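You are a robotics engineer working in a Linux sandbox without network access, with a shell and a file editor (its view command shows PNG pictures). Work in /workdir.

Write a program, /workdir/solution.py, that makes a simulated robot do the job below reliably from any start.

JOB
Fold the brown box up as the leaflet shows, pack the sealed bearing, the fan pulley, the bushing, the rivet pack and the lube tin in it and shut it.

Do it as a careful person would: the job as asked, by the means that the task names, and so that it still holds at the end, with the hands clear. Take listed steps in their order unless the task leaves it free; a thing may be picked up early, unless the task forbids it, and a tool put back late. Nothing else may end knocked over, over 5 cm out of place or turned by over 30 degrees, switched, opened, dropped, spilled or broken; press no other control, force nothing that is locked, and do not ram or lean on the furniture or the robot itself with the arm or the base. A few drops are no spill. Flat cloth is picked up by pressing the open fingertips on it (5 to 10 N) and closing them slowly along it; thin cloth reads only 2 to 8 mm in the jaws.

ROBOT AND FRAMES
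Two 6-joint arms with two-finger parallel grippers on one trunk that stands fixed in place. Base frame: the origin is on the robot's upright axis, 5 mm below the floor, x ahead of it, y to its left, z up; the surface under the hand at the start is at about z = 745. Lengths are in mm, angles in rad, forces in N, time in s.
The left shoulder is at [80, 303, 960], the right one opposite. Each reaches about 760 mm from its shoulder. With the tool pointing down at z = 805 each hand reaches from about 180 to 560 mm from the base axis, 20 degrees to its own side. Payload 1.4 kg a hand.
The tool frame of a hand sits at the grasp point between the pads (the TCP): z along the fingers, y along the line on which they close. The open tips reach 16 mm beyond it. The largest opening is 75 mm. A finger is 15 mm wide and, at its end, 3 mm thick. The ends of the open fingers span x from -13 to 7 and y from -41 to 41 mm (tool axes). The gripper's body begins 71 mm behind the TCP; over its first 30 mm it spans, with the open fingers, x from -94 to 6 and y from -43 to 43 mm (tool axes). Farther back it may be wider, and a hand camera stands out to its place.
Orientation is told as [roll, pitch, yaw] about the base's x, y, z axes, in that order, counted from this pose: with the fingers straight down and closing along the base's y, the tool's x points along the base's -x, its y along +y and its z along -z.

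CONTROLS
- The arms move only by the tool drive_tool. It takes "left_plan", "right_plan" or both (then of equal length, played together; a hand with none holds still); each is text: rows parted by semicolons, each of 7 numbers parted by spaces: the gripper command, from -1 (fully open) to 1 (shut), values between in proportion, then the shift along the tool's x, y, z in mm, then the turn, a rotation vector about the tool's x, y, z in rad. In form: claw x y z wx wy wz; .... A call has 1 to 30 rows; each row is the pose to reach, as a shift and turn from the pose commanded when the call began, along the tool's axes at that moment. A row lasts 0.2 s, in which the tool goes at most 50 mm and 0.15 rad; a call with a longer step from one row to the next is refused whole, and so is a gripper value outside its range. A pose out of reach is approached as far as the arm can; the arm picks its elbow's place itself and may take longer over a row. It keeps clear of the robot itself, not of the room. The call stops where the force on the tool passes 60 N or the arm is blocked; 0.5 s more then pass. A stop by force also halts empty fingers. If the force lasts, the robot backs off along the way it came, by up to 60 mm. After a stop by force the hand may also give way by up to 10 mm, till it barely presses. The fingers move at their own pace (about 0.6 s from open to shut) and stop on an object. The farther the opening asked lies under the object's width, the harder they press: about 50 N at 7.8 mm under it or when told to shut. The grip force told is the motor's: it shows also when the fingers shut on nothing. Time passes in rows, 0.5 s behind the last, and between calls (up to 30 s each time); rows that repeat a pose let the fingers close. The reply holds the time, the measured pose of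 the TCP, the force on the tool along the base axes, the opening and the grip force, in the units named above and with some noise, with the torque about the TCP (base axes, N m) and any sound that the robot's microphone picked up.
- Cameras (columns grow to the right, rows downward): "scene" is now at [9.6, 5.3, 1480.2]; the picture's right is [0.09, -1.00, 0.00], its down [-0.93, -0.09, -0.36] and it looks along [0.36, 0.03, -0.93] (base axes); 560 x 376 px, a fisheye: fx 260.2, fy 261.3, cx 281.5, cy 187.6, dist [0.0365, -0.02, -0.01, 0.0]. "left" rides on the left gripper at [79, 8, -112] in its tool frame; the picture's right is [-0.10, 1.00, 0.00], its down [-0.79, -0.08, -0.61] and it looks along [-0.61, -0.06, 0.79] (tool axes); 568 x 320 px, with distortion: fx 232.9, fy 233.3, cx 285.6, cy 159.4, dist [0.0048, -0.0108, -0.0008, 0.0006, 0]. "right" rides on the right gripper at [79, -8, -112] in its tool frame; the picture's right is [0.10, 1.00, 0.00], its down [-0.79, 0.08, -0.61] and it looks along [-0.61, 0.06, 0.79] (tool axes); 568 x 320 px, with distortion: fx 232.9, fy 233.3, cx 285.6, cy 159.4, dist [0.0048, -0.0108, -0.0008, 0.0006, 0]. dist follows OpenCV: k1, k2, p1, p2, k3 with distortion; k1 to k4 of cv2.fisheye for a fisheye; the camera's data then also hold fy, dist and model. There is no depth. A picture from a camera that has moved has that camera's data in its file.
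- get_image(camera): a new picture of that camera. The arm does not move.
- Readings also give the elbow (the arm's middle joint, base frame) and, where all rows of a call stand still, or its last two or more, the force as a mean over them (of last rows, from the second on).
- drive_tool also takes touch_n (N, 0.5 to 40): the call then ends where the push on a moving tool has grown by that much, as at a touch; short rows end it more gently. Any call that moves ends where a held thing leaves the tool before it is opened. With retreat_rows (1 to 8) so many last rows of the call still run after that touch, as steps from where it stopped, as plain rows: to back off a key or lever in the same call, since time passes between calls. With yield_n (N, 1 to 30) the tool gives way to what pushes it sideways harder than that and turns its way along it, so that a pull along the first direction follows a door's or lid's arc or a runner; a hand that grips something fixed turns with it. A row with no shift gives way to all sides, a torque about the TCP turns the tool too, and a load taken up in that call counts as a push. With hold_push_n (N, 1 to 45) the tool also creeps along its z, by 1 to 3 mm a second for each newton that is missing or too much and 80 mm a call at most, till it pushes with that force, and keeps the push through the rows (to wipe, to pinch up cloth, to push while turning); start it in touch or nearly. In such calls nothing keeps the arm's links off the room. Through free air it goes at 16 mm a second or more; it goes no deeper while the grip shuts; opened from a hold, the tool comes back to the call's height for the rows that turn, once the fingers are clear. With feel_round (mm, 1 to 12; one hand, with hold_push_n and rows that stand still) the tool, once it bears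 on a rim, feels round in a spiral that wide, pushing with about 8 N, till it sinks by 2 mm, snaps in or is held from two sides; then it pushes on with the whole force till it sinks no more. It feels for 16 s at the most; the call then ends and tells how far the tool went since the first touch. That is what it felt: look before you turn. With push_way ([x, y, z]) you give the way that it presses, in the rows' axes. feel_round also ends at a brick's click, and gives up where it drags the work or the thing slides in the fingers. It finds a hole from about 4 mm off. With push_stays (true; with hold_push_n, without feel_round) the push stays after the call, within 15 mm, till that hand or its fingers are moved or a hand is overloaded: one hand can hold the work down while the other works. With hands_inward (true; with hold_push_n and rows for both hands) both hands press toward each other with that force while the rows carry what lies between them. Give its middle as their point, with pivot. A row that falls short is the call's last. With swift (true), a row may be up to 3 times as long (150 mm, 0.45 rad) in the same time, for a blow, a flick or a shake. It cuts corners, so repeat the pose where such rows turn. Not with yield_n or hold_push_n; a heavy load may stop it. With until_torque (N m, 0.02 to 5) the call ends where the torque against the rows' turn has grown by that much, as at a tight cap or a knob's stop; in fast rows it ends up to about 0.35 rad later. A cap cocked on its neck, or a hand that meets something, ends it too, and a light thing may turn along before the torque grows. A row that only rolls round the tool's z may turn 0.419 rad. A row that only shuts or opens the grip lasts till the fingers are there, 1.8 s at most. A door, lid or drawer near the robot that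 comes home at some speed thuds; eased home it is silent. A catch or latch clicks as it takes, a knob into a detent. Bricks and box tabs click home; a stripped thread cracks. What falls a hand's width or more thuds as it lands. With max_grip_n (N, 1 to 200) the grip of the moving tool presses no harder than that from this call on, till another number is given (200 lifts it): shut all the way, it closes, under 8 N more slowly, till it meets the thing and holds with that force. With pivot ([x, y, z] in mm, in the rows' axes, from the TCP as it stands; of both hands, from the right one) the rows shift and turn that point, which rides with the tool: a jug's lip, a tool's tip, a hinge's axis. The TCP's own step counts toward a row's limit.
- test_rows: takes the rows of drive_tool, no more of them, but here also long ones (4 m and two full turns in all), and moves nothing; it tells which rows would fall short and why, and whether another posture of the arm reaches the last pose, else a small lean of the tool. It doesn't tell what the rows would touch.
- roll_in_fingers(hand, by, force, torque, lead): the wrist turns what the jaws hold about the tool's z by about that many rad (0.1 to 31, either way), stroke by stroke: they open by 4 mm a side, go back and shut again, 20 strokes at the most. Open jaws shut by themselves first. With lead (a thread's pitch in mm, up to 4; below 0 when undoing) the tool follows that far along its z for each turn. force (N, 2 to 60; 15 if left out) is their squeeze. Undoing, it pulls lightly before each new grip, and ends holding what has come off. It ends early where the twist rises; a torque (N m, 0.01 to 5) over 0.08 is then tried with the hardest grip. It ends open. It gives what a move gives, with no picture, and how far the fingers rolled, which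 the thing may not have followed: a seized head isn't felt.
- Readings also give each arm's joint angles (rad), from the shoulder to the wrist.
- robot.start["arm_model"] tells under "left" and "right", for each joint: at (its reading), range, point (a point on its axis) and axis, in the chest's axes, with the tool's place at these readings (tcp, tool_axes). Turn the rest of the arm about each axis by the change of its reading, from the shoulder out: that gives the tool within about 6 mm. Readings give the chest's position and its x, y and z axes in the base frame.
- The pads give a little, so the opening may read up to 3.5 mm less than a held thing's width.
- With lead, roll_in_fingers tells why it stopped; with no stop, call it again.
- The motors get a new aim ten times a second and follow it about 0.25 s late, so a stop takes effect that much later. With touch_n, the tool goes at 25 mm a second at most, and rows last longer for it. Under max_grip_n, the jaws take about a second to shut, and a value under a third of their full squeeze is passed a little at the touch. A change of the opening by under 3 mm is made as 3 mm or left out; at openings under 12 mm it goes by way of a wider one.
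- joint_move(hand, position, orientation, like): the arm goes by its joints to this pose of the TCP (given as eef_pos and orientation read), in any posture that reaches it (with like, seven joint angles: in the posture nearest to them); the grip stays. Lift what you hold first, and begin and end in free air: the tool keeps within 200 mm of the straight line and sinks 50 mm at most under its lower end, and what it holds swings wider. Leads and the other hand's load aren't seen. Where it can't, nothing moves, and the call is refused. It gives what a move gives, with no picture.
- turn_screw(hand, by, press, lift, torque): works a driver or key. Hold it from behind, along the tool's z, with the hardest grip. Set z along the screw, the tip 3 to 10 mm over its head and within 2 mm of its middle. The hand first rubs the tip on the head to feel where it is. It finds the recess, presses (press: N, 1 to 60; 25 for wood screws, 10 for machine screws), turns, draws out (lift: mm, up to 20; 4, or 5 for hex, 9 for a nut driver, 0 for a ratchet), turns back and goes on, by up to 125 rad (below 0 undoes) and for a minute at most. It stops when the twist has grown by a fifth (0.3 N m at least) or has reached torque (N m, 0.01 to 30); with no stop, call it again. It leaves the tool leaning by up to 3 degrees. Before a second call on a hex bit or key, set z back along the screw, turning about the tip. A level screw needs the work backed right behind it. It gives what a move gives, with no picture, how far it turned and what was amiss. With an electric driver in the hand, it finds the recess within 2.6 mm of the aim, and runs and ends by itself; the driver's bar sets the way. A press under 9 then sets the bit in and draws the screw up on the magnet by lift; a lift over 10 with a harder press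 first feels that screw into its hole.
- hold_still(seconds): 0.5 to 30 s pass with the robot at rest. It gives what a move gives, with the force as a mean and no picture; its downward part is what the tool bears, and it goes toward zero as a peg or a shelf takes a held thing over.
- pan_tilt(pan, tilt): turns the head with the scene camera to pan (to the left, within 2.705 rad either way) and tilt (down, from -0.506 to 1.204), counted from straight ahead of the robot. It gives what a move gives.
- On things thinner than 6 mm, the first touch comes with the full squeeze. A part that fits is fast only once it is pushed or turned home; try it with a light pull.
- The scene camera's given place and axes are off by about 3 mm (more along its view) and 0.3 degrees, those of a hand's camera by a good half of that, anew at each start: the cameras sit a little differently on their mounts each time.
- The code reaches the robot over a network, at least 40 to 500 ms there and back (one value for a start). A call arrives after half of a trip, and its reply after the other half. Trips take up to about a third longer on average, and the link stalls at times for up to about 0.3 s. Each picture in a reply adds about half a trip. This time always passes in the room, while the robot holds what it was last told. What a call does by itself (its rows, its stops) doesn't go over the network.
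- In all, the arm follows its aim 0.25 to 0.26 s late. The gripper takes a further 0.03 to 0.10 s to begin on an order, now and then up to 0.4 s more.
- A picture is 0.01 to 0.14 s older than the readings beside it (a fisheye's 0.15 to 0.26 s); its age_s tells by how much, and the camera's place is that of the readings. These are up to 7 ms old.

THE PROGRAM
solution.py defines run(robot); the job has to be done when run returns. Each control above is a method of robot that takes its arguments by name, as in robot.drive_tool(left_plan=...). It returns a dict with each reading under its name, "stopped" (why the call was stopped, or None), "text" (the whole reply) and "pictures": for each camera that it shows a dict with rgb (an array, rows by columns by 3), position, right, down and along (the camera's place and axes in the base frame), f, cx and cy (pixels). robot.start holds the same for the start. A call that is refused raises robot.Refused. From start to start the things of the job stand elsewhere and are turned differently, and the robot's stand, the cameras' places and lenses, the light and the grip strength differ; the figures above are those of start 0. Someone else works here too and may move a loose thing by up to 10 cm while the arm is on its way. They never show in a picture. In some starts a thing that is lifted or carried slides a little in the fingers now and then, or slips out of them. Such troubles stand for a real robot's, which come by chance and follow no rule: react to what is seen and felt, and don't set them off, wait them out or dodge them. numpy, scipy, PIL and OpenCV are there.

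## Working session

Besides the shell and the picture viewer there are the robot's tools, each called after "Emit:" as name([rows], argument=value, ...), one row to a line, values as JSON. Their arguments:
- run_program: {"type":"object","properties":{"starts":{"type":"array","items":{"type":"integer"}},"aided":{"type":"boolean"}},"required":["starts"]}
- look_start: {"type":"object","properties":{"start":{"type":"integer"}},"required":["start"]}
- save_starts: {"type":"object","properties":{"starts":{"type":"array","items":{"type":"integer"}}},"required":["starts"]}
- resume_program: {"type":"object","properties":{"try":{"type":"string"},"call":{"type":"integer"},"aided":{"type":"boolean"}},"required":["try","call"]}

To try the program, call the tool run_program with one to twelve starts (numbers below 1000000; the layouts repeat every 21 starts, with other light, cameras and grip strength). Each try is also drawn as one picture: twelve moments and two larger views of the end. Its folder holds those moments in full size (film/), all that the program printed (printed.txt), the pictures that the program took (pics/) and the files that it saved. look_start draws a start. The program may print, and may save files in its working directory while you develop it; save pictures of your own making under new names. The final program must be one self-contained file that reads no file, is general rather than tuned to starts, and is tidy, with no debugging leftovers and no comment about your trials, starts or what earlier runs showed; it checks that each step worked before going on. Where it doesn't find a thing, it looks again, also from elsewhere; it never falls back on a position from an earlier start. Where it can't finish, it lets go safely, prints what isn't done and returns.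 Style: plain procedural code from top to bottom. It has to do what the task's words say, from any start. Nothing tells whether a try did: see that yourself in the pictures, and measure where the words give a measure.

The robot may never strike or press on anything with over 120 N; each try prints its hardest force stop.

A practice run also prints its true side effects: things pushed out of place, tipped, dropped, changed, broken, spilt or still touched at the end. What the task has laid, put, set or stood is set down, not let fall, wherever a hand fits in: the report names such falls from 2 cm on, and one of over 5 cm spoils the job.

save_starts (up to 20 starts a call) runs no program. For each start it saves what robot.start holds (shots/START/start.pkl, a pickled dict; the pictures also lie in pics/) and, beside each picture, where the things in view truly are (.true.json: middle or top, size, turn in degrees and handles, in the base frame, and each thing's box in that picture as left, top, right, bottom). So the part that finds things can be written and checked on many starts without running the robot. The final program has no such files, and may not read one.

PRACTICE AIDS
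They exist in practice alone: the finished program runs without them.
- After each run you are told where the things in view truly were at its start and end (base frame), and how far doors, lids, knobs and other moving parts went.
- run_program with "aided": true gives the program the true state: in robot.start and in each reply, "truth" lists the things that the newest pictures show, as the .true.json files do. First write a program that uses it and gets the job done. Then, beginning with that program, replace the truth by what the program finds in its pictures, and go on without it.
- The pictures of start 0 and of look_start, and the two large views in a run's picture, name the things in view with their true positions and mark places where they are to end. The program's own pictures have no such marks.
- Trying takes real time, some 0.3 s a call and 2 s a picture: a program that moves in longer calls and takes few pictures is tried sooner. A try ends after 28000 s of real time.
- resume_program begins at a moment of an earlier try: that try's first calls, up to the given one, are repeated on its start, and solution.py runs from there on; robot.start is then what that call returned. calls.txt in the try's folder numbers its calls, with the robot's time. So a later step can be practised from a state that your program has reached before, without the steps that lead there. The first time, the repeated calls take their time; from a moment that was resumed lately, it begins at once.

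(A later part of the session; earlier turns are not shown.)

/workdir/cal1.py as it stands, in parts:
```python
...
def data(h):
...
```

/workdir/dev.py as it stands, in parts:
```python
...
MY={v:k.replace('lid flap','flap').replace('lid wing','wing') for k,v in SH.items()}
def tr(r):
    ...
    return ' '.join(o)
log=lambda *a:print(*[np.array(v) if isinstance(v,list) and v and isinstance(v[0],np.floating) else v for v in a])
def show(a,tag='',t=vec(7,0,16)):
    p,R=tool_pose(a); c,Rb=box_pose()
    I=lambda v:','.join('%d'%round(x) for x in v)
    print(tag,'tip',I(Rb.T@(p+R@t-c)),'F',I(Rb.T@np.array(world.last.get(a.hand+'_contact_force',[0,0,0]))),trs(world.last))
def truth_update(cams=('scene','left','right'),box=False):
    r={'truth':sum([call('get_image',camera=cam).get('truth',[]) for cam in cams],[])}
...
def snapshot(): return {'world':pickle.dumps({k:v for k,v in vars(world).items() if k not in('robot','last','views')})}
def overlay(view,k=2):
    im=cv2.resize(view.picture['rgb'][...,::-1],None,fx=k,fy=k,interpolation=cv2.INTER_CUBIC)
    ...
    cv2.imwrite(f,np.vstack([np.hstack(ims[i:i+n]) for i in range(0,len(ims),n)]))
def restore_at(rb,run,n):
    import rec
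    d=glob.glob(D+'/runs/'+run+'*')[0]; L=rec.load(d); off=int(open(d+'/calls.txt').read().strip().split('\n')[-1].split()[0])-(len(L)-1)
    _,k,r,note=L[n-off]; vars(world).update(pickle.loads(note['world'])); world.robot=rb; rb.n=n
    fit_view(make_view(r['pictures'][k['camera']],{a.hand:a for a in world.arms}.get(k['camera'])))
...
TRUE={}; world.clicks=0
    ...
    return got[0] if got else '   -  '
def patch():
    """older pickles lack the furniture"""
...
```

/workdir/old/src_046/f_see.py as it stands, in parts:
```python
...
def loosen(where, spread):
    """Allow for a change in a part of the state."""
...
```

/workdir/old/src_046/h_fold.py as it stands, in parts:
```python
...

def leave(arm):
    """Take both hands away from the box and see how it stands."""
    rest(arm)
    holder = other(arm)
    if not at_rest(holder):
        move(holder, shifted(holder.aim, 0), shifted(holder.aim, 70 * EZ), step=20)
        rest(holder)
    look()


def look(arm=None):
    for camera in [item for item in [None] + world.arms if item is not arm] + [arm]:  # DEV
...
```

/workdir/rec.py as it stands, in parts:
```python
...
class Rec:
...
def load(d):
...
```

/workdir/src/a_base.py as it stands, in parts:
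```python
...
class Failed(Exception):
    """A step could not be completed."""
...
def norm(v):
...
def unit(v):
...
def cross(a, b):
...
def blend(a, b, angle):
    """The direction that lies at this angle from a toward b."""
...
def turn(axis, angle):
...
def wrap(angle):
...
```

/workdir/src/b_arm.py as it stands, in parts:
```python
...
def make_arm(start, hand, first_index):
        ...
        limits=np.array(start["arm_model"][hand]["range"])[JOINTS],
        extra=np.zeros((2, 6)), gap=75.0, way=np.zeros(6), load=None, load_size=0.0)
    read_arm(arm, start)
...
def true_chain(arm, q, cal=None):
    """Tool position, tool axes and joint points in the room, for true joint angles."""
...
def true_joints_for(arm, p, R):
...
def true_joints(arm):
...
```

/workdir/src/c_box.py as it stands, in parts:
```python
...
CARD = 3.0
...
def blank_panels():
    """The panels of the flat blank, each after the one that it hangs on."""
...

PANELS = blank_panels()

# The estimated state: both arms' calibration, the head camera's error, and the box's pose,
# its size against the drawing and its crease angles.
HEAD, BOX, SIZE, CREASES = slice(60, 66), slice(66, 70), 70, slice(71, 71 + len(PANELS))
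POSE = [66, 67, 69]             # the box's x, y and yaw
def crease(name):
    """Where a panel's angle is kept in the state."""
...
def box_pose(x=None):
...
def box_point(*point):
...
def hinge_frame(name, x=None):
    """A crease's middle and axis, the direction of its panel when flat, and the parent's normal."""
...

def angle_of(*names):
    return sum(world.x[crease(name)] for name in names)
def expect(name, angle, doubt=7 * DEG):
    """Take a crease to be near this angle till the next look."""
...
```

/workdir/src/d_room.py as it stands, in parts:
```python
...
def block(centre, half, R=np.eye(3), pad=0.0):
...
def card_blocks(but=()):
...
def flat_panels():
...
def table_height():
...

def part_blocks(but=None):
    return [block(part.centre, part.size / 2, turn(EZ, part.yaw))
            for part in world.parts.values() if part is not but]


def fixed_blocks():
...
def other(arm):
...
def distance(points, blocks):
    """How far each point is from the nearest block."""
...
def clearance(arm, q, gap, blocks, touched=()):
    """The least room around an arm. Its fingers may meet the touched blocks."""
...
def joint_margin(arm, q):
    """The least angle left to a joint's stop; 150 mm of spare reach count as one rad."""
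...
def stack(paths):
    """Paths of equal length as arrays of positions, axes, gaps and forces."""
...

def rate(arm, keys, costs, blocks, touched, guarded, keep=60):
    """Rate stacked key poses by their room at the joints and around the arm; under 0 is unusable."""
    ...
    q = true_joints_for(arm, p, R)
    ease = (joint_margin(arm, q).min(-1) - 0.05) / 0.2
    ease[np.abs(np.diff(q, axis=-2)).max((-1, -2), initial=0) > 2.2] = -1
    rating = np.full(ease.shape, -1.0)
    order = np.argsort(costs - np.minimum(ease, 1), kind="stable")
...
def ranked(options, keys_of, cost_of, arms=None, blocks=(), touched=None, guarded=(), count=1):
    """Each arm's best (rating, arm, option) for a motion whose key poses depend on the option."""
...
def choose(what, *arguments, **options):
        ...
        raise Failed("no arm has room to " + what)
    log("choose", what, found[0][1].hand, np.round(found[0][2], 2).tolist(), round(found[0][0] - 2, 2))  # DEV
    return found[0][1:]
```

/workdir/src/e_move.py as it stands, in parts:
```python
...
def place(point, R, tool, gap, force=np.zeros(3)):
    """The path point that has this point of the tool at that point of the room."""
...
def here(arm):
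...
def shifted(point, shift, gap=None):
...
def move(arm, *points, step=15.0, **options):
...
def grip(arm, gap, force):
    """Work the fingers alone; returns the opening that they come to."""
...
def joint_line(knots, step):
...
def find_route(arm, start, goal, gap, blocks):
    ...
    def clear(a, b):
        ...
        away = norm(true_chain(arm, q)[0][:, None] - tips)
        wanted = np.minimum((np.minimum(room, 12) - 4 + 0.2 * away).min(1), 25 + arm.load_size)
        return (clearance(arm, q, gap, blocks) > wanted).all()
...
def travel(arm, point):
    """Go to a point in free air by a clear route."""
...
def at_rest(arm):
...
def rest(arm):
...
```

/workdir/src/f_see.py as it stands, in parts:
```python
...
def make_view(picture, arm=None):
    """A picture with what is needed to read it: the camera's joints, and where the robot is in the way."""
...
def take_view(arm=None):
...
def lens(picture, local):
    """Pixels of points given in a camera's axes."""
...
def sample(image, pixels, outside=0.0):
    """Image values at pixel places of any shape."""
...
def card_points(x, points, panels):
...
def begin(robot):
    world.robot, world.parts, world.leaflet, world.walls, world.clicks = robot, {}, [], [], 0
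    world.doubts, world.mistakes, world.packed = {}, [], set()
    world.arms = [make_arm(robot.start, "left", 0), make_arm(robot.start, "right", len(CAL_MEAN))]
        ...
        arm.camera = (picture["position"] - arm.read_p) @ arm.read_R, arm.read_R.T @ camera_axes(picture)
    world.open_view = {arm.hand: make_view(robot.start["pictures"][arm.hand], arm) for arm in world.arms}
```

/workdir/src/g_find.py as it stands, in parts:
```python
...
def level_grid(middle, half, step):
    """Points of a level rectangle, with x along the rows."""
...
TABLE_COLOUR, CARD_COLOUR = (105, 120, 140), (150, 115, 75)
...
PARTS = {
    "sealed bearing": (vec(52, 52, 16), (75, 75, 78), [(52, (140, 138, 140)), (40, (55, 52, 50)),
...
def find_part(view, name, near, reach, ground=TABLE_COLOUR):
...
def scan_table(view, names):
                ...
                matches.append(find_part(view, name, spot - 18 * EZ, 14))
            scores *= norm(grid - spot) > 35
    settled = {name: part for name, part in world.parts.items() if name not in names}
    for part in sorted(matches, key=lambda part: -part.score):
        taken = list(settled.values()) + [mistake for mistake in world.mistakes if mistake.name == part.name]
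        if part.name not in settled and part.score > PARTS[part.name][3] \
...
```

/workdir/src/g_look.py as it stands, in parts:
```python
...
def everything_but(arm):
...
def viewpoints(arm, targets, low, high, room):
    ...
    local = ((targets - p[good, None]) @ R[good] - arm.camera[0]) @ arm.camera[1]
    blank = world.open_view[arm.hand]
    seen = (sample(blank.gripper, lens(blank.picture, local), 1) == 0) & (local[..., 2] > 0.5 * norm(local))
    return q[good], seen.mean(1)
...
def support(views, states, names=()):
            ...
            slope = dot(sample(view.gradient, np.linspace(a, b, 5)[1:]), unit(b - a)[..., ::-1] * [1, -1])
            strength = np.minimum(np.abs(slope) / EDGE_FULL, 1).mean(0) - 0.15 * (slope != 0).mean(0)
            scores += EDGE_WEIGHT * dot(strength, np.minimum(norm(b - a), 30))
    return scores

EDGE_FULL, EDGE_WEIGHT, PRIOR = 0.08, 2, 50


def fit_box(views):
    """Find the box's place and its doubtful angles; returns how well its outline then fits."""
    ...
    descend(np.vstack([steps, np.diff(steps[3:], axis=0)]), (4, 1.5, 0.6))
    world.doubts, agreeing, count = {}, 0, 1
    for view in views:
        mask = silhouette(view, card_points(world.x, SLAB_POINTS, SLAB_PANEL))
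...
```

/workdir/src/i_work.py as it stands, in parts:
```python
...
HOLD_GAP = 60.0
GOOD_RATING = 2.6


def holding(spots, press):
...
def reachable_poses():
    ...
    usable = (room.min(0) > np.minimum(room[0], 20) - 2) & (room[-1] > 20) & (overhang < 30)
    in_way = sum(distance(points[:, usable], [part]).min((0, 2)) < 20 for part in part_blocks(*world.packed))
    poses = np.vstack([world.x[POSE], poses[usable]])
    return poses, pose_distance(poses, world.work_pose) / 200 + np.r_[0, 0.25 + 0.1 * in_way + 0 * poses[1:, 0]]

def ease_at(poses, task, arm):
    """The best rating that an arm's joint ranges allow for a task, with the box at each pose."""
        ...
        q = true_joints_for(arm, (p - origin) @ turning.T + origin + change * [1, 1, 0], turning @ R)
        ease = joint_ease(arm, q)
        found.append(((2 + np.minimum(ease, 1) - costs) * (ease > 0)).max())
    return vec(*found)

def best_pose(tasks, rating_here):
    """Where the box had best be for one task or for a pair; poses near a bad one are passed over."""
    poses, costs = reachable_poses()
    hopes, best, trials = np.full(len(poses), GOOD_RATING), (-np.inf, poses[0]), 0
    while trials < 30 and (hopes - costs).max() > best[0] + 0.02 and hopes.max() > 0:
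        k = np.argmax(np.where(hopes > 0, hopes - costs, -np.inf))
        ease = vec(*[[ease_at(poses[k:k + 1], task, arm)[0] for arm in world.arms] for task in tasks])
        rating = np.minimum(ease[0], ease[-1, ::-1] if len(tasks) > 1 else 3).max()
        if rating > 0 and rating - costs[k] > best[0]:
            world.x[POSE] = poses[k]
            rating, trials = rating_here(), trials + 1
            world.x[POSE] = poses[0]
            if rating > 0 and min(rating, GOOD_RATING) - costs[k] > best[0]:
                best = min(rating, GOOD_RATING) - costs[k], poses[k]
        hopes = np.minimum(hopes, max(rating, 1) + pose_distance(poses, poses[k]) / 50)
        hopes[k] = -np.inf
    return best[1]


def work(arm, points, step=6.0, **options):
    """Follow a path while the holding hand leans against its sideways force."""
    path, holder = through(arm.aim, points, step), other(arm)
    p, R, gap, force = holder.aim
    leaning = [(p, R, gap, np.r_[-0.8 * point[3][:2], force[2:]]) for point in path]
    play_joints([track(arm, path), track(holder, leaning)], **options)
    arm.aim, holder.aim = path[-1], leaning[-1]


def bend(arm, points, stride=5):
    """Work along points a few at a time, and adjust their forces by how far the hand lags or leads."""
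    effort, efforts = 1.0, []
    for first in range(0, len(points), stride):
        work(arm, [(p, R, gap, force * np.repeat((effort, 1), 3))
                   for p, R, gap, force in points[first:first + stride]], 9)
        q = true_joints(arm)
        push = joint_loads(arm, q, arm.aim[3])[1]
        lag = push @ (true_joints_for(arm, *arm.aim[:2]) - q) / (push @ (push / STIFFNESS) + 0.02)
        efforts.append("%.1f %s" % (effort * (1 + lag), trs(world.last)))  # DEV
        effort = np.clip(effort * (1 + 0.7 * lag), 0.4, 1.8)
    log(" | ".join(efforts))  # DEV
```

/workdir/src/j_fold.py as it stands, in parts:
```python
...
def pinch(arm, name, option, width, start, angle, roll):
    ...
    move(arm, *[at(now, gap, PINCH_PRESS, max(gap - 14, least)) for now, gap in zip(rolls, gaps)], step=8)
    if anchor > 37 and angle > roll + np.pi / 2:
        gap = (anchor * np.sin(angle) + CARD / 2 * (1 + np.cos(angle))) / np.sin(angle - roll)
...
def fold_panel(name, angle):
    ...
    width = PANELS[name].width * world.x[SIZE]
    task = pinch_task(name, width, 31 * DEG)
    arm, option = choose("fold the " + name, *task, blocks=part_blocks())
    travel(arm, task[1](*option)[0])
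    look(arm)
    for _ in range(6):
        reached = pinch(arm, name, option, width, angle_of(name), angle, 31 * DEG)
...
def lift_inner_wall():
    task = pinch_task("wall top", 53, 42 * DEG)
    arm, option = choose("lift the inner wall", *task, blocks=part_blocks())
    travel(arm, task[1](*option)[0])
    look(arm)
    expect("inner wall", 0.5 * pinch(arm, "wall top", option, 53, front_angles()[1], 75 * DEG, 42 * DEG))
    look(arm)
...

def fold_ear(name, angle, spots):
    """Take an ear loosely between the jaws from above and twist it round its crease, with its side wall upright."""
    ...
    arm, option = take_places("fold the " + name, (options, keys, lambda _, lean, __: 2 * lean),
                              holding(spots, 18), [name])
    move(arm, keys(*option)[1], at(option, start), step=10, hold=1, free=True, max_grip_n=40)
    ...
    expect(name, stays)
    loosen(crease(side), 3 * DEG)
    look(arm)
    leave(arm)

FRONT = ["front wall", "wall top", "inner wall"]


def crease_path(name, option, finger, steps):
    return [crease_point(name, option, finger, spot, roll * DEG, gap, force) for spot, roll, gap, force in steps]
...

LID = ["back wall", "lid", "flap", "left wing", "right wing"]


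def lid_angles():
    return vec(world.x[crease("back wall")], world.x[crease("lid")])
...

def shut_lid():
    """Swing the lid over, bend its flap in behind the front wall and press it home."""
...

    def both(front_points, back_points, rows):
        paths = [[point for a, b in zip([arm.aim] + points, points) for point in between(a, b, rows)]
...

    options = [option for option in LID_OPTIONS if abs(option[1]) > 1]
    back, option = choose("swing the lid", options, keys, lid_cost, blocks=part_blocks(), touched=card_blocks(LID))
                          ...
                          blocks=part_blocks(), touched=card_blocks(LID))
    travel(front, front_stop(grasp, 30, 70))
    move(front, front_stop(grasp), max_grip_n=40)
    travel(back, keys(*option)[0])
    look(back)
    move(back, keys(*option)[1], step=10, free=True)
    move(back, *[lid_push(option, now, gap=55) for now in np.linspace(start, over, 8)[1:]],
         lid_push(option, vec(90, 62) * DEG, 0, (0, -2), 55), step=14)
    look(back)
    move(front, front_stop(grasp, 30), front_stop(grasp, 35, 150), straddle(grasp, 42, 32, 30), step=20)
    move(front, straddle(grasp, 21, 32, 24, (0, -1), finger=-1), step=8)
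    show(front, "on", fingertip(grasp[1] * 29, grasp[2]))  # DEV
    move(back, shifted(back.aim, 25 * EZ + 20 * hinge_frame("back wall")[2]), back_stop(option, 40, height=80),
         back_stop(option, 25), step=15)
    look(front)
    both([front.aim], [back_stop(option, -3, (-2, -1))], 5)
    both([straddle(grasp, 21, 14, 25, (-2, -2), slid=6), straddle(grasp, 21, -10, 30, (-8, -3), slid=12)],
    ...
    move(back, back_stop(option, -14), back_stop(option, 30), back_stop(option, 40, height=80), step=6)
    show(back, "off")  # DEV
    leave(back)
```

```bash
cd /workdir && python - <<'E'
s=open('src/i_work.py').read()
a=s.index('def ease_at'); b=s.index('def work(')
s=s[:a]+'''def best_pose(tasks, rating_here):
    """Where the box had best be for one hand's task or for both hands' tasks."""
    poses, costs = reachable_poses()
    shapes = [(*stack([keys(*option) for option in options])[:2], vec(*[cost(*option) for option in options]))
              for options, keys, cost in tasks]

    def in_reach(pose, arm, p, R, option_costs):
        change, origin = pose_change(poses[0], pose), box_pose()[0]
        turning = turn(EZ, change[2])
        ease = joint_ease(arm, true_joints_for(arm, (p - origin) @ turning.T + origin + change * [1, 1, 0],
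                                               turning @ R))
        return ((2 + np.minimum(ease, 1) - option_costs) * (ease > 0)).max()

    hopes, best, best_value, trials = GOOD_RATING - costs, poses[0], -9, 0
    while trials < 30 and hopes.max() > best_value + 0.02:
        k = hopes.argmax()
        reach = vec(*[[in_reach(poses[k], arm, *shape) for arm in world.arms] for shape in shapes])
        bound = np.minimum(reach[0], reach[1:, ::-1].min(0, initial=3)).max()
        if bound > 0 and bound - costs[k] < hopes[k] - 0.01:
            hopes[k] = bound - costs[k]
            continue
        if bound > 0:
            world.x[POSE] = poses[k]
            rating, trials = min(rating_here(), GOOD_RATING), trials + 1
            world.x[POSE] = poses[0]
            if rating > 0 and rating - costs[k] > best_value:
                best, best_value = poses[k], rating - costs[k]
            hopes = np.minimum(hopes, max(rating, 1.5) + pose_distance(poses, poses[k]) / 60 - costs)
        hopes[k] = -np.inf
    return best


def slide_box(pose):
    """Take the box to this x, y and yaw: by its floor while that is empty, or else by its front wall."""
    make_room([block(point, (0, 0, 0), pad=15) for point in card_on_way(pose, 4).reshape(-1, 3)])
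    start, height = world.x[POSE], world.x[BOX][2]
    change = pose_change(start, pose)

    def at(option, share, press):
        x, y, heading, pitch = option
        now = start + share * change
        spot = vec(*now[:2], height) + turn(EZ, now[2]) @ vec(x, y, 30 if world.packed else CARD / 2)
        R = hand_axes(blend(EX, EY, now[2] + heading), pitch)
        if world.packed:
            return place(spot, R, fingertip(0, pitch), 0.0 if press else 36.0)
        return place(spot, R, fingertip(0, pitch), 75.0, -press * EZ)

    def keys(*option):
        return [shifted(at(option, 0, 0), 70 * EZ), at(option, 0, 9), at(option, 0.5, 9), at(option, 1, 9)]

    options = list(product((-30, 0, 30), [-88], vec(90, 270) * DEG, PITCHES) if world.packed else
                   product((-30, 0, 30), (-25, 0, 25), np.arange(0, 360, 30) * DEG, vec(-20, 10, 35) * DEG))
    arm, option = choose("slide the box", options, keys, lambda x, y, *_: np.hypot(x, y) / 200,
                         blocks=part_blocks(*world.packed), touched=card_blocks(FRONT))
    travel(arm, keys(*option)[0])
    move(arm, at(option, 0, 0), at(option, 0, 9), step=12, hold=3, max_grip_n=25)
    move(arm, *[at(option, share, 9) for share in np.linspace(0, 1, 7)[1:]], step=8, hold=2)
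    world.x[POSE] = start + change
    move(arm, at(option, 1, 0), hold=2)
    move(arm, shifted(arm.aim, 70 * EZ), step=12)
    leave(arm)


def place_box(tasks, rating_here):
    for _ in range(3):
        pose = best_pose(tasks, rating_here)
        if pose_distance(world.x[POSE], pose) < 8:
            break
        log("slide", pose * [1, 1, 1 / DEG])  # DEV
        slide_box(pose)


def take_places(what, task, helping=None, moving=()):
    """Place the box for a task, put the helping hand in its place and bring the other to its start."""
    place_box([task, helping] if helping else [task], lambda: plan_hands(task, helping, moving, [])[0])
    unhindered, arm, option, _ = plan_hands(task, helping, moving, [])
    plan = plan_hands(task, helping, moving, part_blocks())
    if plan[0] < min(unhindered, GOOD_RATING) - 0.2:
        make_room(swept_blocks(arm, task[1](*option)))
        plan = plan_hands(task, helping, moving, part_blocks())
    rating, arm, option, help_option = plan
    if not rating:
        raise Failed("the arms have no room to " + what)
    log("plan", what, arm.hand[0], np.round(option, 1).tolist(), np.round(help_option or [], 1).tolist(), round(rating - 2, 2))  # DEV
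    if helping:
        first, *others = helping[1](*help_option)
        travel(other(arm), first)
        move(other(arm), *others)
    travel(arm, task[1](*option)[0])
    look(arm)
    return arm, option


'''+s[b:]+'''def leave(arm):
    """Take both hands away from the box and see how it and the parts stand."""
    rest(arm)
    holder = other(arm)
    if not at_rest(holder):
        move(holder, shifted(holder.aim, 0), shifted(holder.aim, 70 * EZ), step=20)
        rest(holder)
    scan_table(look()[0], loose_parts())


'''
s=s.replace("GOOD_RATING = 2.6\n","GOOD_RATING = 2.6\nPITCHES = np.arange(-20, 41, 10) * DEG\n")
open('src/i_work.py','w').write(s)

s=open('src/d_room.py').read()
s=s.replace('''def part_blocks(but=None):
    return [block(part.centre, part.size / 2, turn(EZ, part.yaw))
            for part in world.parts.values() if part is not but]
''','''def part_blocks(*but):
    """Blocks for the parts; a round one takes three."""
    return [block(part.centre, part.size / 2 * shape, turn(EZ, part.yaw + angle * DEG))
            for part in world.parts.values() if part.name not in but
            for shape, angle in ([(1, 0)] if part.size[0] > part.size[1] else
                                 product([(0.93, 0.53, 1)], (0, 60, 120)))]
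''')
s=s.replace('''def rate(arm''','''def joint_ease(arm, q):
    """From 1 up, these paths keep well off the joints' stops; under 0, they are unusable."""
    jumps = np.abs(np.diff(q, axis=-2)).max((-1, -2), initial=0) > 2.2
    return np.where(jumps, -1, (joint_margin(arm, q).min(-1) - 0.05) / 0.2)


def rate(arm''')
s=s.replace('''    ease = (joint_margin(arm, q).min(-1) - 0.05) / 0.2
    ease[np.abs(np.diff(q, axis=-2)).max((-1, -2), initial=0) > 2.2] = -1
''','''    ease = joint_ease(arm, q)
''')
s=s.replace('found[0][1].hand, np.round(found[0][2], 2)','found[0][1].hand[0], np.round(found[0][2], 1)')
open('src/d_room.py','w').write(s)

s=open('src/i_work.py').read()
s=s.replace('''    in_way = sum(distance(points[:, usable], [part]).min((0, 2)) < 20 for part in part_blocks(*world.packed))
''','''    in_way = sum(norm(points[:, usable] - world.parts[name].centre).min((0, 2)) < 45 for name in loose_parts())
''')
open('src/i_work.py','w').write(s)

s=open('src/c_box.py').read()
s=s.replace('''PANELS = blank_panels()
''','''PANELS = blank_panels()
FRONT = ["front wall", "wall top", "inner wall"]
LID = ["back wall", "lid", "flap", "left wing", "right wing"]
''')
open('src/c_box.py','w').write(s)
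E
cat > src/h_carry.py <<'E'
# ---------------------------------------------------------------- carrying parts

PAD = vec(-4, 0, 7)             # the middle of what the pads hold of a low part
GRASP_PITCHES = vec(-22, -10, 5, 15, 25, 34, 42) * DEG
HEADINGS = np.arange(0, 360, 15) * DEG
FREE_INSIDE = vec(-83, -64), vec(83, 82)        # what the lid's wings and flap leave free of the box
CORNER_SPOTS = vec((-44, 52), (44, 52), (-44, -34), (44, -34))


def fingertip(y=0.0, pitch=1.0):
    """The lowest point of a finger whose pad is at this y, in the tool frame."""
    return vec(1 + 6 * np.clip(pitch / 0.1, -1, 1), y, 16)


def base_of(part):
    return part.centre - part.size[2] / 2 * EZ


def grasp_point(option, gap, lift=0.0):
    """The fingertips are just over the ground on either side of a part whose base is at the option's place."""
    *base, heading, pitch = option
    R = hand_axes(blend(EX, EY, heading), pitch)
    return place(base + (2.5 + lift + R[2] @ (PAD - fingertip(0, pitch))) * EZ, R, PAD, gap)


def grasp_task(spots, pitch, gap):
    """Reaching down to one of these (base, heading, cost) spots."""
    costs = {(*base, heading, pitch): cost + abs(pitch - 0.3) / 2 for base, heading, cost in spots}
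    return list(costs), lambda *option: [grasp_point(option, gap, lift) for lift in (65, 0)], \
        lambda *option: costs[option]


def pick_spots(part):
    headings = part.yaw + vec(90, 270) * DEG if part.size[0] > part.size[1] else HEADINGS
    return [(base_of(part), heading, 0) for heading in headings]


def pick_gap(part):
    return min(part.size[1] + (12 if in_box(part.centre) else 26), 75.0)


def in_box(point):
    origin, R = box_pose()
    return (np.abs((point - origin) @ R)[:2] < (100, 90)).all()


def plan_transfer(part, spots):
    """The best rating, arm, pick option and put option for taking a part to one of these spots."""
    best, blocks = (0, None, None, None), part_blocks(part.name) + card_blocks(flat_panels())
    for pitch in GRASP_PITCHES if spots else ():
        for first, arm, pick in ranked(*grasp_task(pick_spots(part), pitch, pick_gap(part)), blocks=blocks):
            for second, _, put in ranked(*grasp_task(spots, pitch, part.size[1] + 2), [arm], blocks):
                rating = min(first, second) + 0.2 * (first + second)
                if rating > best[0]:
                    best = rating, arm, pick, put
    return best


def outline_of(part, yaw):
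    """Level steps from a part's middle to its rim."""
    rim = blend(EX, EY, np.arange(8) * np.pi / 4)
    return (rim.round() if part.size[0] > part.size[1] else rim) * part.size / 2 @ turn(EZ, -yaw)


def room_inside(points):
    """How far a part's outline keeps within the free space of the box."""
    origin, R = box_pose()
    local = ((points - origin) @ R)[..., :2]
    return np.minimum(local - FREE_INSIDE[0], FREE_INSIDE[1] - local).min((-1, -2))


def spots_in_box(part):
    """The bushing belongs in the middle and the other parts round it."""
    homes = CORNER_SPOTS.mean(0, keepdims=True) if part.name == "bushing" else CORNER_SPOTS
    others, spots = part_blocks(part.name), []
    for home, offset in product(homes, vec(*product((-6, 0, 6), repeat=2))):
        base = box_point(*(home + offset), CARD / 2)
        outlines = base + 5 * EZ + outline_of(part, HEADINGS + np.pi / 2)
        rooms = np.minimum(room_inside(outlines), distance(outlines, others).min(-1) - 3)
        spots += [(base, heading, norm(offset) / 60 + max(5 - room, 0) / 20)
                  for heading, room in zip(HEADINGS, rooms) if room > 0]
    return spots


def spots_on_table(part, cost_of, avoid=()):
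    """The best free places on the table that the arm nearest to a part gets to."""
    bases = level_grid(vec(450, 0, table_height()), vec(330, 750), 25).reshape(-1, 3)
    reach = norm((bases - min(world.arms, key=lambda arm: norm(part.centre - arm.shoulder)).shoulder)[:, :2])
    rims = bases[:, None] + 60 * blend(EX, EY, HEADINGS[::3])
    cards = [block(point * [1, 1, 0] + table_height() * EZ, (0, 0, 0))
             for point in card_points(world.x, SLAB_POINTS[::4], SLAB_PANEL[::4])]
    room = distance(bases, cards + card_blocks() + part_blocks(part.name) + fixed_blocks() + list(avoid))
    costs = cost_of(bases) + np.maximum(100 - room, 0) / 100 + np.maximum(np.abs(reach - 420) - 80, 0) / 200
    costs[(room < 55) | (np.abs(reach - 430) > 200) | (distance(rims, [world.table]).max(-1) > 1)] = np.inf
    spots = []
    while len(spots) < 400 and np.isfinite(costs.min()):
        spots += [(bases[costs.argmin()], heading, costs.min()) for heading in HEADINGS[::2]]
        costs[norm(bases - spots[-1][0]) < 40] = np.inf
    return [(base, heading, cost - spots[0][2]) for base, heading, cost in spots]


def look_for(arm, part, reach):
    """Find a part anew in a hand's view; returns None if it is not within reach of its place."""
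    found = find_part(take_view(arm), part.name, base_of(part), reach,
                      CARD_COLOUR if in_box(part.centre) else TABLE_COLOUR)
    log("see", part.name, "%.2f" % found.score, (found.centre - part.centre)[:2], found.size[1].round(), part_error(found))  # DEV
    return found if found.score > 0.45 else None


def carry(arm, part, goal):
    """Take a held part to above a grasp point, no higher than what lies on the way calls for."""
    p, R = true_chain(arm, joint_line([true_joints_for(arm, *point[:2]) for point in (arm.aim, goal)], 0.035))[:2]
    share = np.arange(1, len(p) + 1) / len(p)
    p[:, 2] = goal[0][2]
    inward = unit((arm.shoulder - p) * [1, 1, 0]) * np.sin(np.pi * share)[:, None]
    lifts, blocks, paths = vec(20, 42, 68, 100, 140, 190, 250), everything_but(arm), []
    for bulge in (0, 60, -60, 120, 180):
        points = p + bulge * inward + lifts[:, None, None] * EZ
        q = true_joints_for(arm, points, R)
        underside = (points + R @ PAD - 9 * EZ)[..., None, :] + (part.size[0] / 2 + 6) * blend(EX, EY, HEADINGS[::2])
        blocked = (clearance(arm, q, part.size[1], blocks) < 6) | (distance(underside, blocks).min(-1) < 13)
        levels = (blocked * np.arange(1, len(lifts) + 1)[:, None]).max(0)
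        levels = np.maximum.reduce([np.pad(levels, 1)[k:k + len(p)] for k in range(3)])
        levels = np.minimum(np.maximum.accumulate(levels), np.maximum.accumulate(levels[::-1])[::-1])
        chosen = np.minimum(levels, len(lifts) - 1), np.arange(len(p))
        if levels.max() < len(lifts) and joint_margin(arm, q[chosen]).min() > 0:
            paths.append((lifts[levels].mean() + lifts[levels].max() + abs(bulge) / 5, points[chosen]))
    if not paths:
        raise Failed("the %s has no clear way" % part.name)
    points = min(paths, key=lambda path: path[0])[1]
    log("carry", (points[:, 2].max() - goal[0][2]).round())  # DEV
    return [shifted(arm.aim, (points[0] - arm.aim[0]) * EZ)] + [(*pose, *goal[2:]) for pose in zip(points, R)]


def transfer(part, arm, pick, put):
    """Pick a part up and set it down as planned."""
    travel(arm, grasp_point(pick, pick_gap(part), 65))
    found = look_for(arm, part, 25) or look_for(arm, part, 130)
    if not found:
        world.mistakes.append(world.parts.pop(part.name))
        raise Failed("the %s is not where it was seen" % part.name)
    world.parts[part.name] = found
    twist = wrap(2 * (found.yaw - part.yaw)) / 2 if part.size[0] > part.size[1] else 0
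    if norm(found.centre - part.centre) > 15 or abs(twist) > 20 * DEG:
        raise Failed("the %s has moved" % part.name)
    part, pick = found, (*base_of(found), pick[3] + twist, pick[4])
    move(arm, grasp_point(pick, pick_gap(part), 30), grasp_point(pick, pick_gap(part)), step=10, free=True, hold=1)
    show(arm, "at", fingertip(0, pick[4]))  # DEV
    path = carry(arm, part, grasp_point(put, 0.0))
    width = grip(arm, 0.0, 12 if part.name == "rivet pack" else 20)
    log("width", width)  # DEV
    if abs(width + 2 - part.size[1]) > 9:
        raise Failed("the jaws did not get the %s" % part.name)
    arm.load = part.name
    world.packed.discard(part.name)
    move(arm, *path, step=25)
    if arm.read_gap < width - 6:
        raise Failed("the %s slipped from the jaws" % part.name)
    p, R, _, force = grasp_point(put, 0.0)
    move(arm, grasp_point(put, 0.0, 5), step=8)
    move(arm, (p, R, 0.0, force - np.r_[2 * EZ, 0, 0, 0]), step=2, hold=1)
    show(arm, "put", fingertip(0, pick[4]))  # DEV
    arm.load = None
    part.centre, part.yaw = put[:3] + part.size[2] / 2 * EZ, part.yaw + put[3] - pick[3]
    grip(arm, min(width + 9, 75), 20)
    move(arm, shifted(arm.aim, 25 * EZ), shifted(arm.aim, 55 * EZ), shifted(arm.aim, 70 * EZ, 75.0), step=10, hold=1)
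    found = look_for(arm, part, 25)
    if not found:
        raise Failed("the %s is not where it was put" % part.name)
    world.parts[part.name] = found


def drag(part):
    """Draw a part that is too far off for the jaws nearer, with the shut fingertips on its top."""
    top = part.centre + part.size[2] / 2 * EZ
    arm = min(world.arms, key=lambda arm: norm(top - arm.shoulder))
    outward = unit((top - arm.shoulder) * [1, 1, 0])
    obstacles = card_blocks() + part_blocks(part.name) + fixed_blocks()

    def at(option, share, press):
        length, veer, tilt, roll = option
        R = hand_axes(cross(EZ, outward), tilt) @ turn(EZ, roll)
        tip = vec(0, 0, 16) - np.sign(R[2]) * [6, 3, 0]
        return place(top - share * length * turn(EZ, veer) @ outward, R, tip, 0.0, -press * EZ)

    def keys(*option):
        return [shifted(at(option, 0, 0), 40 * EZ), at(option, 0, 6), at(option, 1, 6)]

    ways = [(length, veer) for length, veer in product((40, 70, 100), np.arange(-60, 61, 15) * DEG)
            if distance(base_of(part) - np.linspace(15, length, 5)[:, None] * (turn(EZ, veer) @ outward),
                        obstacles).min() > part.size[0] / 2 + 10]
    if not ways:
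        raise Failed("there is no room to draw the %s nearer" % part.name)
    options = [(*way, *lean) for way in ways for lean in product(vec(35, 45, 55, 65) * DEG, vec(-80, -40, 0, 40, 80) * DEG)]
    _, option = choose("draw the %s nearer" % part.name, options, keys,
                       lambda length, veer, tilt, roll: 0.5 - length * np.cos(veer) / 200 + tilt / 4 + abs(roll) / 8,
                       [arm], part_blocks(part.name))
    travel(arm, keys(*option)[0])
    move(arm, at(option, 0, 0), at(option, 0, 6), at(option, 1, 6), at(option, 1, 0),
         shifted(at(option, 1, 0), 40 * EZ), step=7, max_grip_n=20)
    part.centre = part.centre + at(option, 1, 0)[0] - at(option, 0, 0)[0]
    rest(arm)


def make_room(needed):
    """Put the loose parts that lie in these blocks aside."""
    x = world.x.copy()
    x[POSE], x[CREASES] = world.work_pose, 0
    work_place = [block(point, (0, 0, 0)) for point in card_points(x, SLAB_POINTS[::4], SLAB_PANEL[::4])] + needed
    for name in loose_parts():
        part = world.parts[name]
        if distance(base_of(part) + 5 * EZ, needed) < part.size[0] / 2:
            rating, arm, pick, put = plan_transfer(part, spots_on_table(
                part, lambda bases: np.maximum(130 - distance(bases, work_place), 0) / 100
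                + norm(bases - part.centre) / 600, needed))
            if not rating:
                raise Failed("there is no room to put the %s aside" % name)
            log("park", name, arm.hand[0], vec(*pick), vec(*put))  # DEV
            transfer(part, arm, pick, put)
            rest(arm)


def pack(name):
    """Put a part in the box, or else where the arm at the box's front gets it more easily."""
    part = world.parts[name]
    rating, arm, pick, put = plan_transfer(part, spots_in_box(part))
    if not rating:
        rating, arm, pick, put = plan_transfer(part, spots_on_table(
            part, lambda bases: np.abs(norm((bases - world.front_arm.shoulder)[:, :2]) - 420) / 100))
    if rating:
        log("pack", name, arm.hand[0], vec(*pick), vec(*put), round(rating, 2))  # DEV
        transfer(part, arm, pick, put)
        rest(arm)
    else:
        drag(part)
    part = world.parts[name]
    if room_inside(part.centre + outline_of(part, part.yaw)) > -8:
        world.packed.add(name)
    scan_table(look()[0], loose_parts())


E
python - <<'E'
s=open('/workdir/src/j_fold.py').read()
s=s.replace('FRONT = ["front wall", "wall top", "inner wall"]\n\n\n','').replace('LID = ["back wall", "lid", "flap", "left wing", "right wing"]\n\n\n','')
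s=s.replace('''    task = pinch_task(name, width, 31 * DEG)
    arm, option = choose("fold the " + name, *task, blocks=part_blocks())
    travel(arm, task[1](*option)[0])
    look(arm)
''','''    arm, option = take_places("fold the " + name, pinch_task(name, width, 31 * DEG))
''').replace('''    task = pinch_task("wall top", 53, 42 * DEG)
    arm, option = choose("lift the inner wall", *task, blocks=part_blocks())
    travel(arm, task[1](*option)[0])
    look(arm)
''','''    arm, option = take_places("lift the inner wall", pinch_task("wall top", 53, 42 * DEG))
''').replace("def fold_ear(name, angle, spots):","EAR_SPOTS = {(x, y): 0.2 * (y < 0) for x in (-50, 0, 50) for y in (-155, 200, 280)}\n\n\ndef fold_ear(name, angle):").replace("holding(spots, 18)","holding(EAR_SPOTS, 18)")
s=s.replace("    loosen(crease(side), 3 * DEG)\n","    expect(side, 79 * DEG, 5 * DEG)\n")
open('/workdir/src/j_fold.py','w').write(s)
s=open('/workdir/src/e_move.py').read()
s=s.replace("25 + arm.load_size","25"); open('/workdir/src/e_move.py','w').write(s)
s=open('/workdir/src/b_arm.py').read()
s=s.replace(", load_size=0.0",""); open('/workdir/src/b_arm.py','w').write(s)
E
```

```text
(no output)
```

```bash
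cd /workdir && df -h . | tail -1; du -sh runs; du -sh runs/037*/* | tail; python - <<'E'
import rec,glob
L=rec.load(glob.glob('runs/037*')[0])
print([(n,list(r.get('pictures',{}).keys()),len(r.get('truth',[])),round(note.get('wall',0),1),len(note.get('world',''))) for n,k,r,note in L[1:14]])
print([t for t in L[7][2]['truth'] if 'box' not in t['name']][:2])
E
```

```text
/dev/vda        252G  8.1G   74G  10% /
6.7G	runs
12K	runs/037_start18/calls.txt
8.1M	runs/037_start18/ck_ears.pkl
8.1M	runs/037_start18/ck_flap.pkl
8.1M	runs/037_start18/ck_hem.pkl
3.0M	runs/037_start18/film
1.5M	runs/037_start18/film.png
955M	runs/037_start18/log.pkl
29M	runs/037_start18/pics
4.0K	runs/037_start18/printed.txt
4.0K	runs/037_start18/solution.py
[('drive_tool', [], 16, 3.3, 0), ('drive_tool', [], 16, 1.8, 0), ('drive_tool', [], 16, 4.4, 0), ('get_image', ['scene'], 16, 0.8, 8429125), ('get_image', ['left'], 16, 0.6, 8429125), ('get_image', ['right'], 16, 0.7, 8429125), ('drive_tool', [], 16, 2.7, 0), ('drive_tool', [], 16, 6.7, 0), ('hold_still', [], 16, 9.7, 0), ('drive_tool', [], 16, 2.8, 0), ('drive_tool', [], 16, 1.5, 0), ('get_image', ['scene'], 16, 0.7, 8429125), ('get_image', ['left'], 16, 0.6, 8429125)]
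[{'name': 'fan pulley', 'centre': [410.0, -363.0, 751.0], 'size': [56.0, 54.0, 21.0], 'yaw': 34.0, 'tilt': 0, 'foot_top_z': [740.0, 762.0]}, {'name': 'rivet pack', 'centre': [462.0, 314.0, 750.0], 'size': [64.0, 41.0, 20.0], 'yaw': -128.0, 'tilt': 0, 'foot_top_z': [740.0, 760.0]}]
```

```bash
cd /workdir && python - <<'E'
s=open('src/f_see.py').read()
s=s.replace('''    world.open_view = {arm.hand: make_view(robot.start["pictures"][arm.hand], arm) for arm in world.arms}
''','''        arm.optics, arm.blind = dict(picture, rgb=None), make_view(picture, arm).gripper
''')
open('src/f_see.py','w').write(s)
s=open('src/g_look.py').read()
s=s.replace('''    blank = world.open_view[arm.hand]
    seen = (sample(blank.gripper, lens(blank.picture, local), 1)''','''    seen = (sample(arm.blind, lens(arm.optics, local), 1)''')
s=s.replace("EDGE_FULL, EDGE_WEIGHT, PRIOR = 0.08, 2, 50\n\n\n","").replace("EDGE_FULL","0.08").replace("EDGE_WEIGHT","2").replace("PRIOR","50")
open('src/g_look.py','w').write(s)

s=open('src/g_find.py').read()
s=s.replace('''            scores *= norm(grid - spot) > 35
''','''            scores *= norm(grid - spot) > 35
        if name not in world.parts:
            matches.append(find_part(view, name, box_point(0, 0, CARD / 2), 110, CARD_COLOUR))
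''')
open('src/g_find.py','w').write(s)

s=open('src/h_carry.py').read()
s=s.replace('''    path = carry(arm, part, grasp_point(put, 0.0))
''','').replace('''    move(arm, grasp_point(pick, pick_gap(part), 30),''','''    path = carrying_path(arm, part, grasp_point(pick, 0.0), grasp_point(put, 0.0))
    move(arm, grasp_point(pick, pick_gap(part), 30),''').replace('''def carry(arm, part, goal):
    """Take a held part to above a grasp point, no higher than what lies on the way calls for."""''','''def carrying_path(arm, part, start, goal):
    """A way for a part from one grasp point to above another, no higher than what lies between calls for."""''').replace("for point in (arm.aim, goal)","for point in (start, goal)").replace("[shifted(arm.aim, (points[0] - arm.aim[0]) * EZ)]","[shifted(start, (points[0] - start[0]) * EZ)]").replace("everything_but(arm), []","everything_but(arm, part.name), []")
s=s.replace('''    part = world.parts[name]
    if room_inside(part.centre + outline_of(part, part.yaw)) > -8:
        world.packed.add(name)
    scan_table(look()[0], loose_parts())
''','''    take_stock()
''').replace('''def pack(name):''','''def take_stock():
    """With both arms at rest, see how the box and the parts stand."""
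    def sort_out():
        world.packed |= {part.name for part in world.parts.values()
                         if room_inside(part.centre + outline_of(part, part.yaw)) > -8 and world.tray_ready}

    sort_out()
    scan_table(look()[0], loose_parts())
    search_parts()
    sort_out()


def pack(name):''')
open('src/h_carry.py','w').write(s)
s=open('src/i_work.py').read()
s=s.replace('''    scan_table(look()[0], loose_parts())
''','''    take_stock()
''').replace("Take both hands away from the box and see how it and the parts stand.","Take both hands away from the box.")
s=s.replace("    world.x[POSE] = start + change\n","    move_box(start + change)\n")
open('src/i_work.py','w').write(s)
s=open('src/c_box.py').read()
s=s.replace('''def angle_of''','''def move_box(pose):
    """Note that the box has come to this pose with what it holds."""
    origin, change = box_pose()[0].copy(), pose - world.x[POSE]
    for part in (world.parts[name] for name in world.packed):
        part.centre = origin + change * [1, 1, 0] + turn(EZ, change[2]) @ (part.centre - origin)
        part.yaw += change[2]
    world.x[POSE] = pose


def angle_of''')
open('src/c_box.py','w').write(s)
s=open('src/g_look.py').read()
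s=s.replace('''    world.doubts, agreeing, count = {}, 0, 1
''','''    found, world.x[POSE] = world.x[POSE], expected[POSE]
    move_box(found)
    world.doubts, agreeing, count = {}, 0, 1
''')
open('src/g_look.py','w').write(s)
s=open('src/f_see.py').read()
s=s.replace("world.doubts, world.mistakes, world.packed = {}, [], set()","world.doubts, world.mistakes, world.packed, world.tray_ready = {}, [], set(), False")
open('src/f_see.py','w').write(s)
s=open('src/h_carry.py').read()
s=s.replace('''    world.packed.discard(part.name)
''','')
open('src/h_carry.py','w').write(s)

s=open('src/j_fold.py').read()
a=s.index('def shut_lid'); b=s.index('    def both(')
s=s[:a]+'''OVER = vec(90, 45) * DEG


def swing_keys(*option):
    first = lid_push(option, np.minimum(lid_angles(), vec(45, 8) * DEG), 20, gap=55)
    return [shifted(first, 45 * hinge_frame("back wall")[2]), first, lid_push(option, OVER, gap=55),
            lid_push(option, vec(90, 62) * DEG, gap=55), back_stop(option, 0, (-9, -5))]


def tuck_keys(*option):
    return [front_stop(option, 30, 70), front_stop(option), straddle(option, 42, 32, 24),
            straddle(option, 12, -10, 30, (-8, -2)), straddle(option, 0, 12, -8, (0, -14), 75, -1)]


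SWING = [option for option in LID_OPTIONS if abs(option[1]) > 1], swing_keys, lid_cost
TUCK = crease_options([0]), tuck_keys, crease_cost


def plan_shutting(parts):
    """The rating, arm and option for the hand in front of the box, and those for the hand behind it."""
    return [(ranked(*task, [arm], parts, card_blocks(LID)) or [(0, arm, None)])[0]
            for task, arm in ((TUCK, world.front_arm), (SWING, other(world.front_arm)))]


def place_for_shutting():
    place_box([TUCK, SWING], lambda: min(plan[0] for plan in plan_shutting([])))


def shut_lid():
    """Swing the lid over, bend its flap in behind the front wall and press it home."""
'''+s[b:]
a=s.index('    options = [option for option in LID_OPTIONS'); b=s.index('    travel(front, front_stop')
s=s[:a]+'''    place_for_shutting()
    (_, front, grasp), (_, back, option) = plan_shutting(part_blocks())
    if not (grasp and option):
        raise Failed("the arms have no room to shut the lid")
    log("plan shut", np.round(grasp, 1), np.round(option, 1))  # DEV
    start = np.minimum(lid_angles(), vec(45, 8) * DEG)
'''+s[b:]
s=s.replace("travel(back, keys(*option)[0])","travel(back, swing_keys(*option)[0])").replace("move(back, keys(*option)[1]","move(back, swing_keys(*option)[1]").replace("np.linspace(start, over, 8)","np.linspace(start, OVER, 8)")
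s=s.replace('''(0, -2), 55), step=14)
''','''(0, -2), 55), step=14)
    expect("back wall", 85 * DEG, 3 * DEG)
    expect("lid", 62 * DEG)
''').replace('''         back_stop(option, 25), step=15)
''','''         back_stop(option, 25), step=15)
    expect("lid", 72 * DEG)
''').replace('''    show(back, "off")  # DEV
''','''    for name in LID[:2]:
        expect(name, np.pi / 2)
    expect("flap", 85 * DEG)
''')
s=s.replace('''    if anchor > 37 and angle''','''    if anchor > 37 and angle''')
open('src/j_fold.py','w').write(s+'\n\n')
E
cat > src/k_run.py <<'E'
# ---------------------------------------------------------------- the job

def let_go():
    """Set down what a hand still holds, and take both hands out of the way."""
    for arm in world.arms:
        if not at_rest(arm):
            arm.aim, held, arm.load = here(arm), arm.load and arm.read_gap > 20, None
            if held:
                move(arm, shifted(arm.aim, (table_height() + 20 - arm.aim[0][2]) * EZ), step=5)
            grip(arm, min(arm.read_gap + 16, 75), 20)
            q = true_joints(arm)
            backs = [shifted(arm.aim, 45 * EZ - length * arm.aim[1][:, 2]) for length in (20, 60)]
            if arm.aim[0][2] < table_height() + 150:
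                move(arm, max(backs, key=lambda point: min(joint_margin(arm, true_joints_for(arm, *point[:2])), 0.1)))
    world.doubts = dict.fromkeys(list(PANELS)[1:], 7 * DEG)
    for arm in sorted(world.arms, key=lambda arm: -arm.read_p[2]):
        rest(arm)


def achieve(what, done, action, tries=3):
    """Repeat an action till it is seen to have worked."""
    for _ in range(tries):
        if done():
            return
        checkpoint(what)  # DEV
        try:
            action()
        except Failed as trouble:
            print("%s: %s" % (what, trouble))
            log("TROUBLE", trouble)  # DEV
            let_go()
            take_stock()
    if not done():
        raise Failed("could not " + what)


def fold(name, least, action):
    achieve("fold the " + name, lambda: angle_of(name) > least * DEG, action, 4)


def fold_tray():
    for name in ("left side", "right side"):
        fold(name, 72, lambda: fold_panel(name, 140 * DEG))
    for name in ("left front ear", "right front ear"):
        fold(name, 70, lambda: fold_ear(name, 147 * DEG))
    for name in ("left back ear", "right back ear"):
        fold(name, 76, lambda: fold_ear(name, (110 if angle_of(name) < 40 * DEG else 162) * DEG))


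def fold_front():
    achieve("lift the inner wall", lambda: angle_of(*FRONT) > 12 * DEG, lift_inner_wall)
    fold("front wall", 30, raise_front)
    achieve("lock the inner wall", lambda: world.clicks >= 2 and angle_of("front wall") > 75 * DEG, roll_hem)


def fold_lid():
    for name in ("left wing", "right wing"):
        fold(name, 84, lambda: fold_panel(name, 160 * DEG))
    fold("flap", 48, lambda: fold_panel("flap", 100 * DEG))
    achieve("lift the lid", lambda: angle_of("back wall", "lid") > 14 * DEG, lift_lid)
    achieve("raise the back wall", lambda: angle_of("back wall", "lid") > 42 * DEG, raise_back)


def pack_parts():
    place_for_shutting()
    world.tray_ready = True
    for name in sorted(PARTS, key=lambda name: (name != "bushing",
                                                -norm(world.parts[name].centre - world.front_arm.shoulder))):
        achieve("pack the " + name, lambda: name in world.packed, lambda: pack(name), 9)


def shut_box():
    achieve("shut the lid", lambda: angle_of("back wall", "lid") > 170 * DEG, shut_lid)


def run(robot):
    begin(robot)
    steps = [("finding the things", survey), ("folding the sides and ears", fold_tray),
             ("folding the front wall", fold_front), ("folding the back wall and lid", fold_lid),
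             ("packing the parts", pack_parts), ("shutting the box", shut_box)]
    try:
        while steps:
            steps[0][1]()
            steps.pop(0)
    except (Failed, robot.Refused) as trouble:
        print("Stopped, %s. Not done: %s." % (trouble, ", ".join(name for name, _ in steps)))
        try:
            let_go()
        except (Failed, robot.Refused) as more:
            print("The hands are not fully clear:", more)
E
python - <<'E'
s=open('/workdir/dev.py').read()
a=s.index("log=lambda"); b=s.index("def show")
s=s[:a]+'''LOGF=None
def out(*a):
    t=' '.join(' '.join(str(v).split()).replace('[ ','[').replace(', ',',') for v in a)
    if LOGF: LOGF.write(t+'\\n'); LOGF.flush()
    else: print(t)
log=lambda *a:out(*[np.array(v) if isinstance(v,list) and v and isinstance(v[0],np.floating) else v for v in a])
'''+s[b:]
s=s.replace("    print(tag,'tip'","    out(' ',tag,'tip'")
a=s.index("def truth_update"); b=s.index("def overlay")
s=s[:a]+'''import zlib
def dump(): return zlib.compress(pickle.dumps({k:v for k,v in vars(world).items() if k not in('robot','last')}),1)
def undump(b): vars(world).update(pickle.loads(zlib.decompress(b) if b[0]==0x78 else b))
def checkpoint(what):
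    if LOGF: open(f'ck_{world.robot.n}.pkl','wb').write(dump())
    out('##',world.robot.n,what,'t%d'%world.robot.t)
def restore(rb,run,n):
    undump(open(glob.glob(f'{D}/runs/{run}*/ck_{n}.pkl')[0],'rb').read()); world.robot=rb; rb.n=n
def snapshot(): return {'world':dump()}
'''+s[b:]
a=s.index("def restore_at"); b=s.index("def why")
s=s[:a]+s[b:]
a=s.index("TRUE={}"); b=s.index("def patch")
s=s[:a]+'''TRUE={}; THINGS={}; FRESH={}; world.clicks=0
def note_truth(r):
    t=tr(r); TRUE.update(t); THINGS.update({t['name']:t for t in r.get('truth',[])})
    if r.get('pictures'): FRESH.update(t)
    else: FRESH.clear()
def part_error(p): return 'err %s'%(p.centre[:2]-THINGS[p.name]['centre'][:2]).round() if p.name in THINGS else ''
_est={}
def compare(q):
    o=[]
    for k,n in MY.items():
        g=round(world.x[crease(n)]/DEG); t=round(FRESH[k]) if k in FRESH else None; g0,t0=_est.get(k,(0,0))
        if abs(g-g0)>2 or t is not None and abs(t-t0)>3: o.append(f'{k}{g}'+(f'({t})' if t is not None and abs(t-g)>2 else '')); _est[k]=g,t0 if t is None else t
    p=world.x[POSE]*[1,1,1/DEG]
    if np.abs(p-_est.get('p',0)).max()>4: o.append('@%d,%d,%d'%tuple(p.round())); _est['p']=p
    if 'box' in FRESH:
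        v=FRESH['box']; e=np.r_[world.x[BOX][:3]-v[:3],wrap(world.x[BOX][3]-v[3]*DEG)/DEG]
        if np.abs(e-_est.get('e',99)).max()>3.5: o.append('err%d,%d,%d,%d'%tuple(e.round())); _est['e']=e
    if o or q<.8: out(' L%d'%world.robot.n,'%.2f'%q,*o)
def state(run,n):
    """offline: the world as it was at the last picture up to call n"""
    import rec
    L=rec.load(glob.glob(D+'/runs/'+run+'*')[0])
    undump([x[3] for x in L[1:] if 'world' in x[3] and x[3]['n']<=n][-1]['world']); return L
'''+s[b:]
open('/workdir/dev.py','w').write(s)
s=open('/workdir/data.py').read()
s=s.replace("vars(world).update(pickle.loads(note['world']))","undump(note['world'])")
open('/workdir/data.py','w').write(s)
E
cat > exp.py <<'E'
import dev
from dev import *
def run(rb):
    begin(rb); survey(); look(); checkpoint('surveyed')
E
cat > solution.py <<'E'
import sys,traceback
sys.path.insert(0,'/workdir')
import rec, exp, dev
def run(robot):
    dev.LOGF=open('log.txt','w')
    try: exp.run(rec.Rec(robot))
    except Exception as e:
        t=('EXC',repr(e),[f'{f.name}:{f.lineno}' for f in traceback.extract_tb(e.__traceback__)[1:]]); print(*t); dev.out(*t)
E
sed -i '/            q = true_joints(arm)$/d' src/k_run.py; python -c "import dev"
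```

```text
(no output)
```

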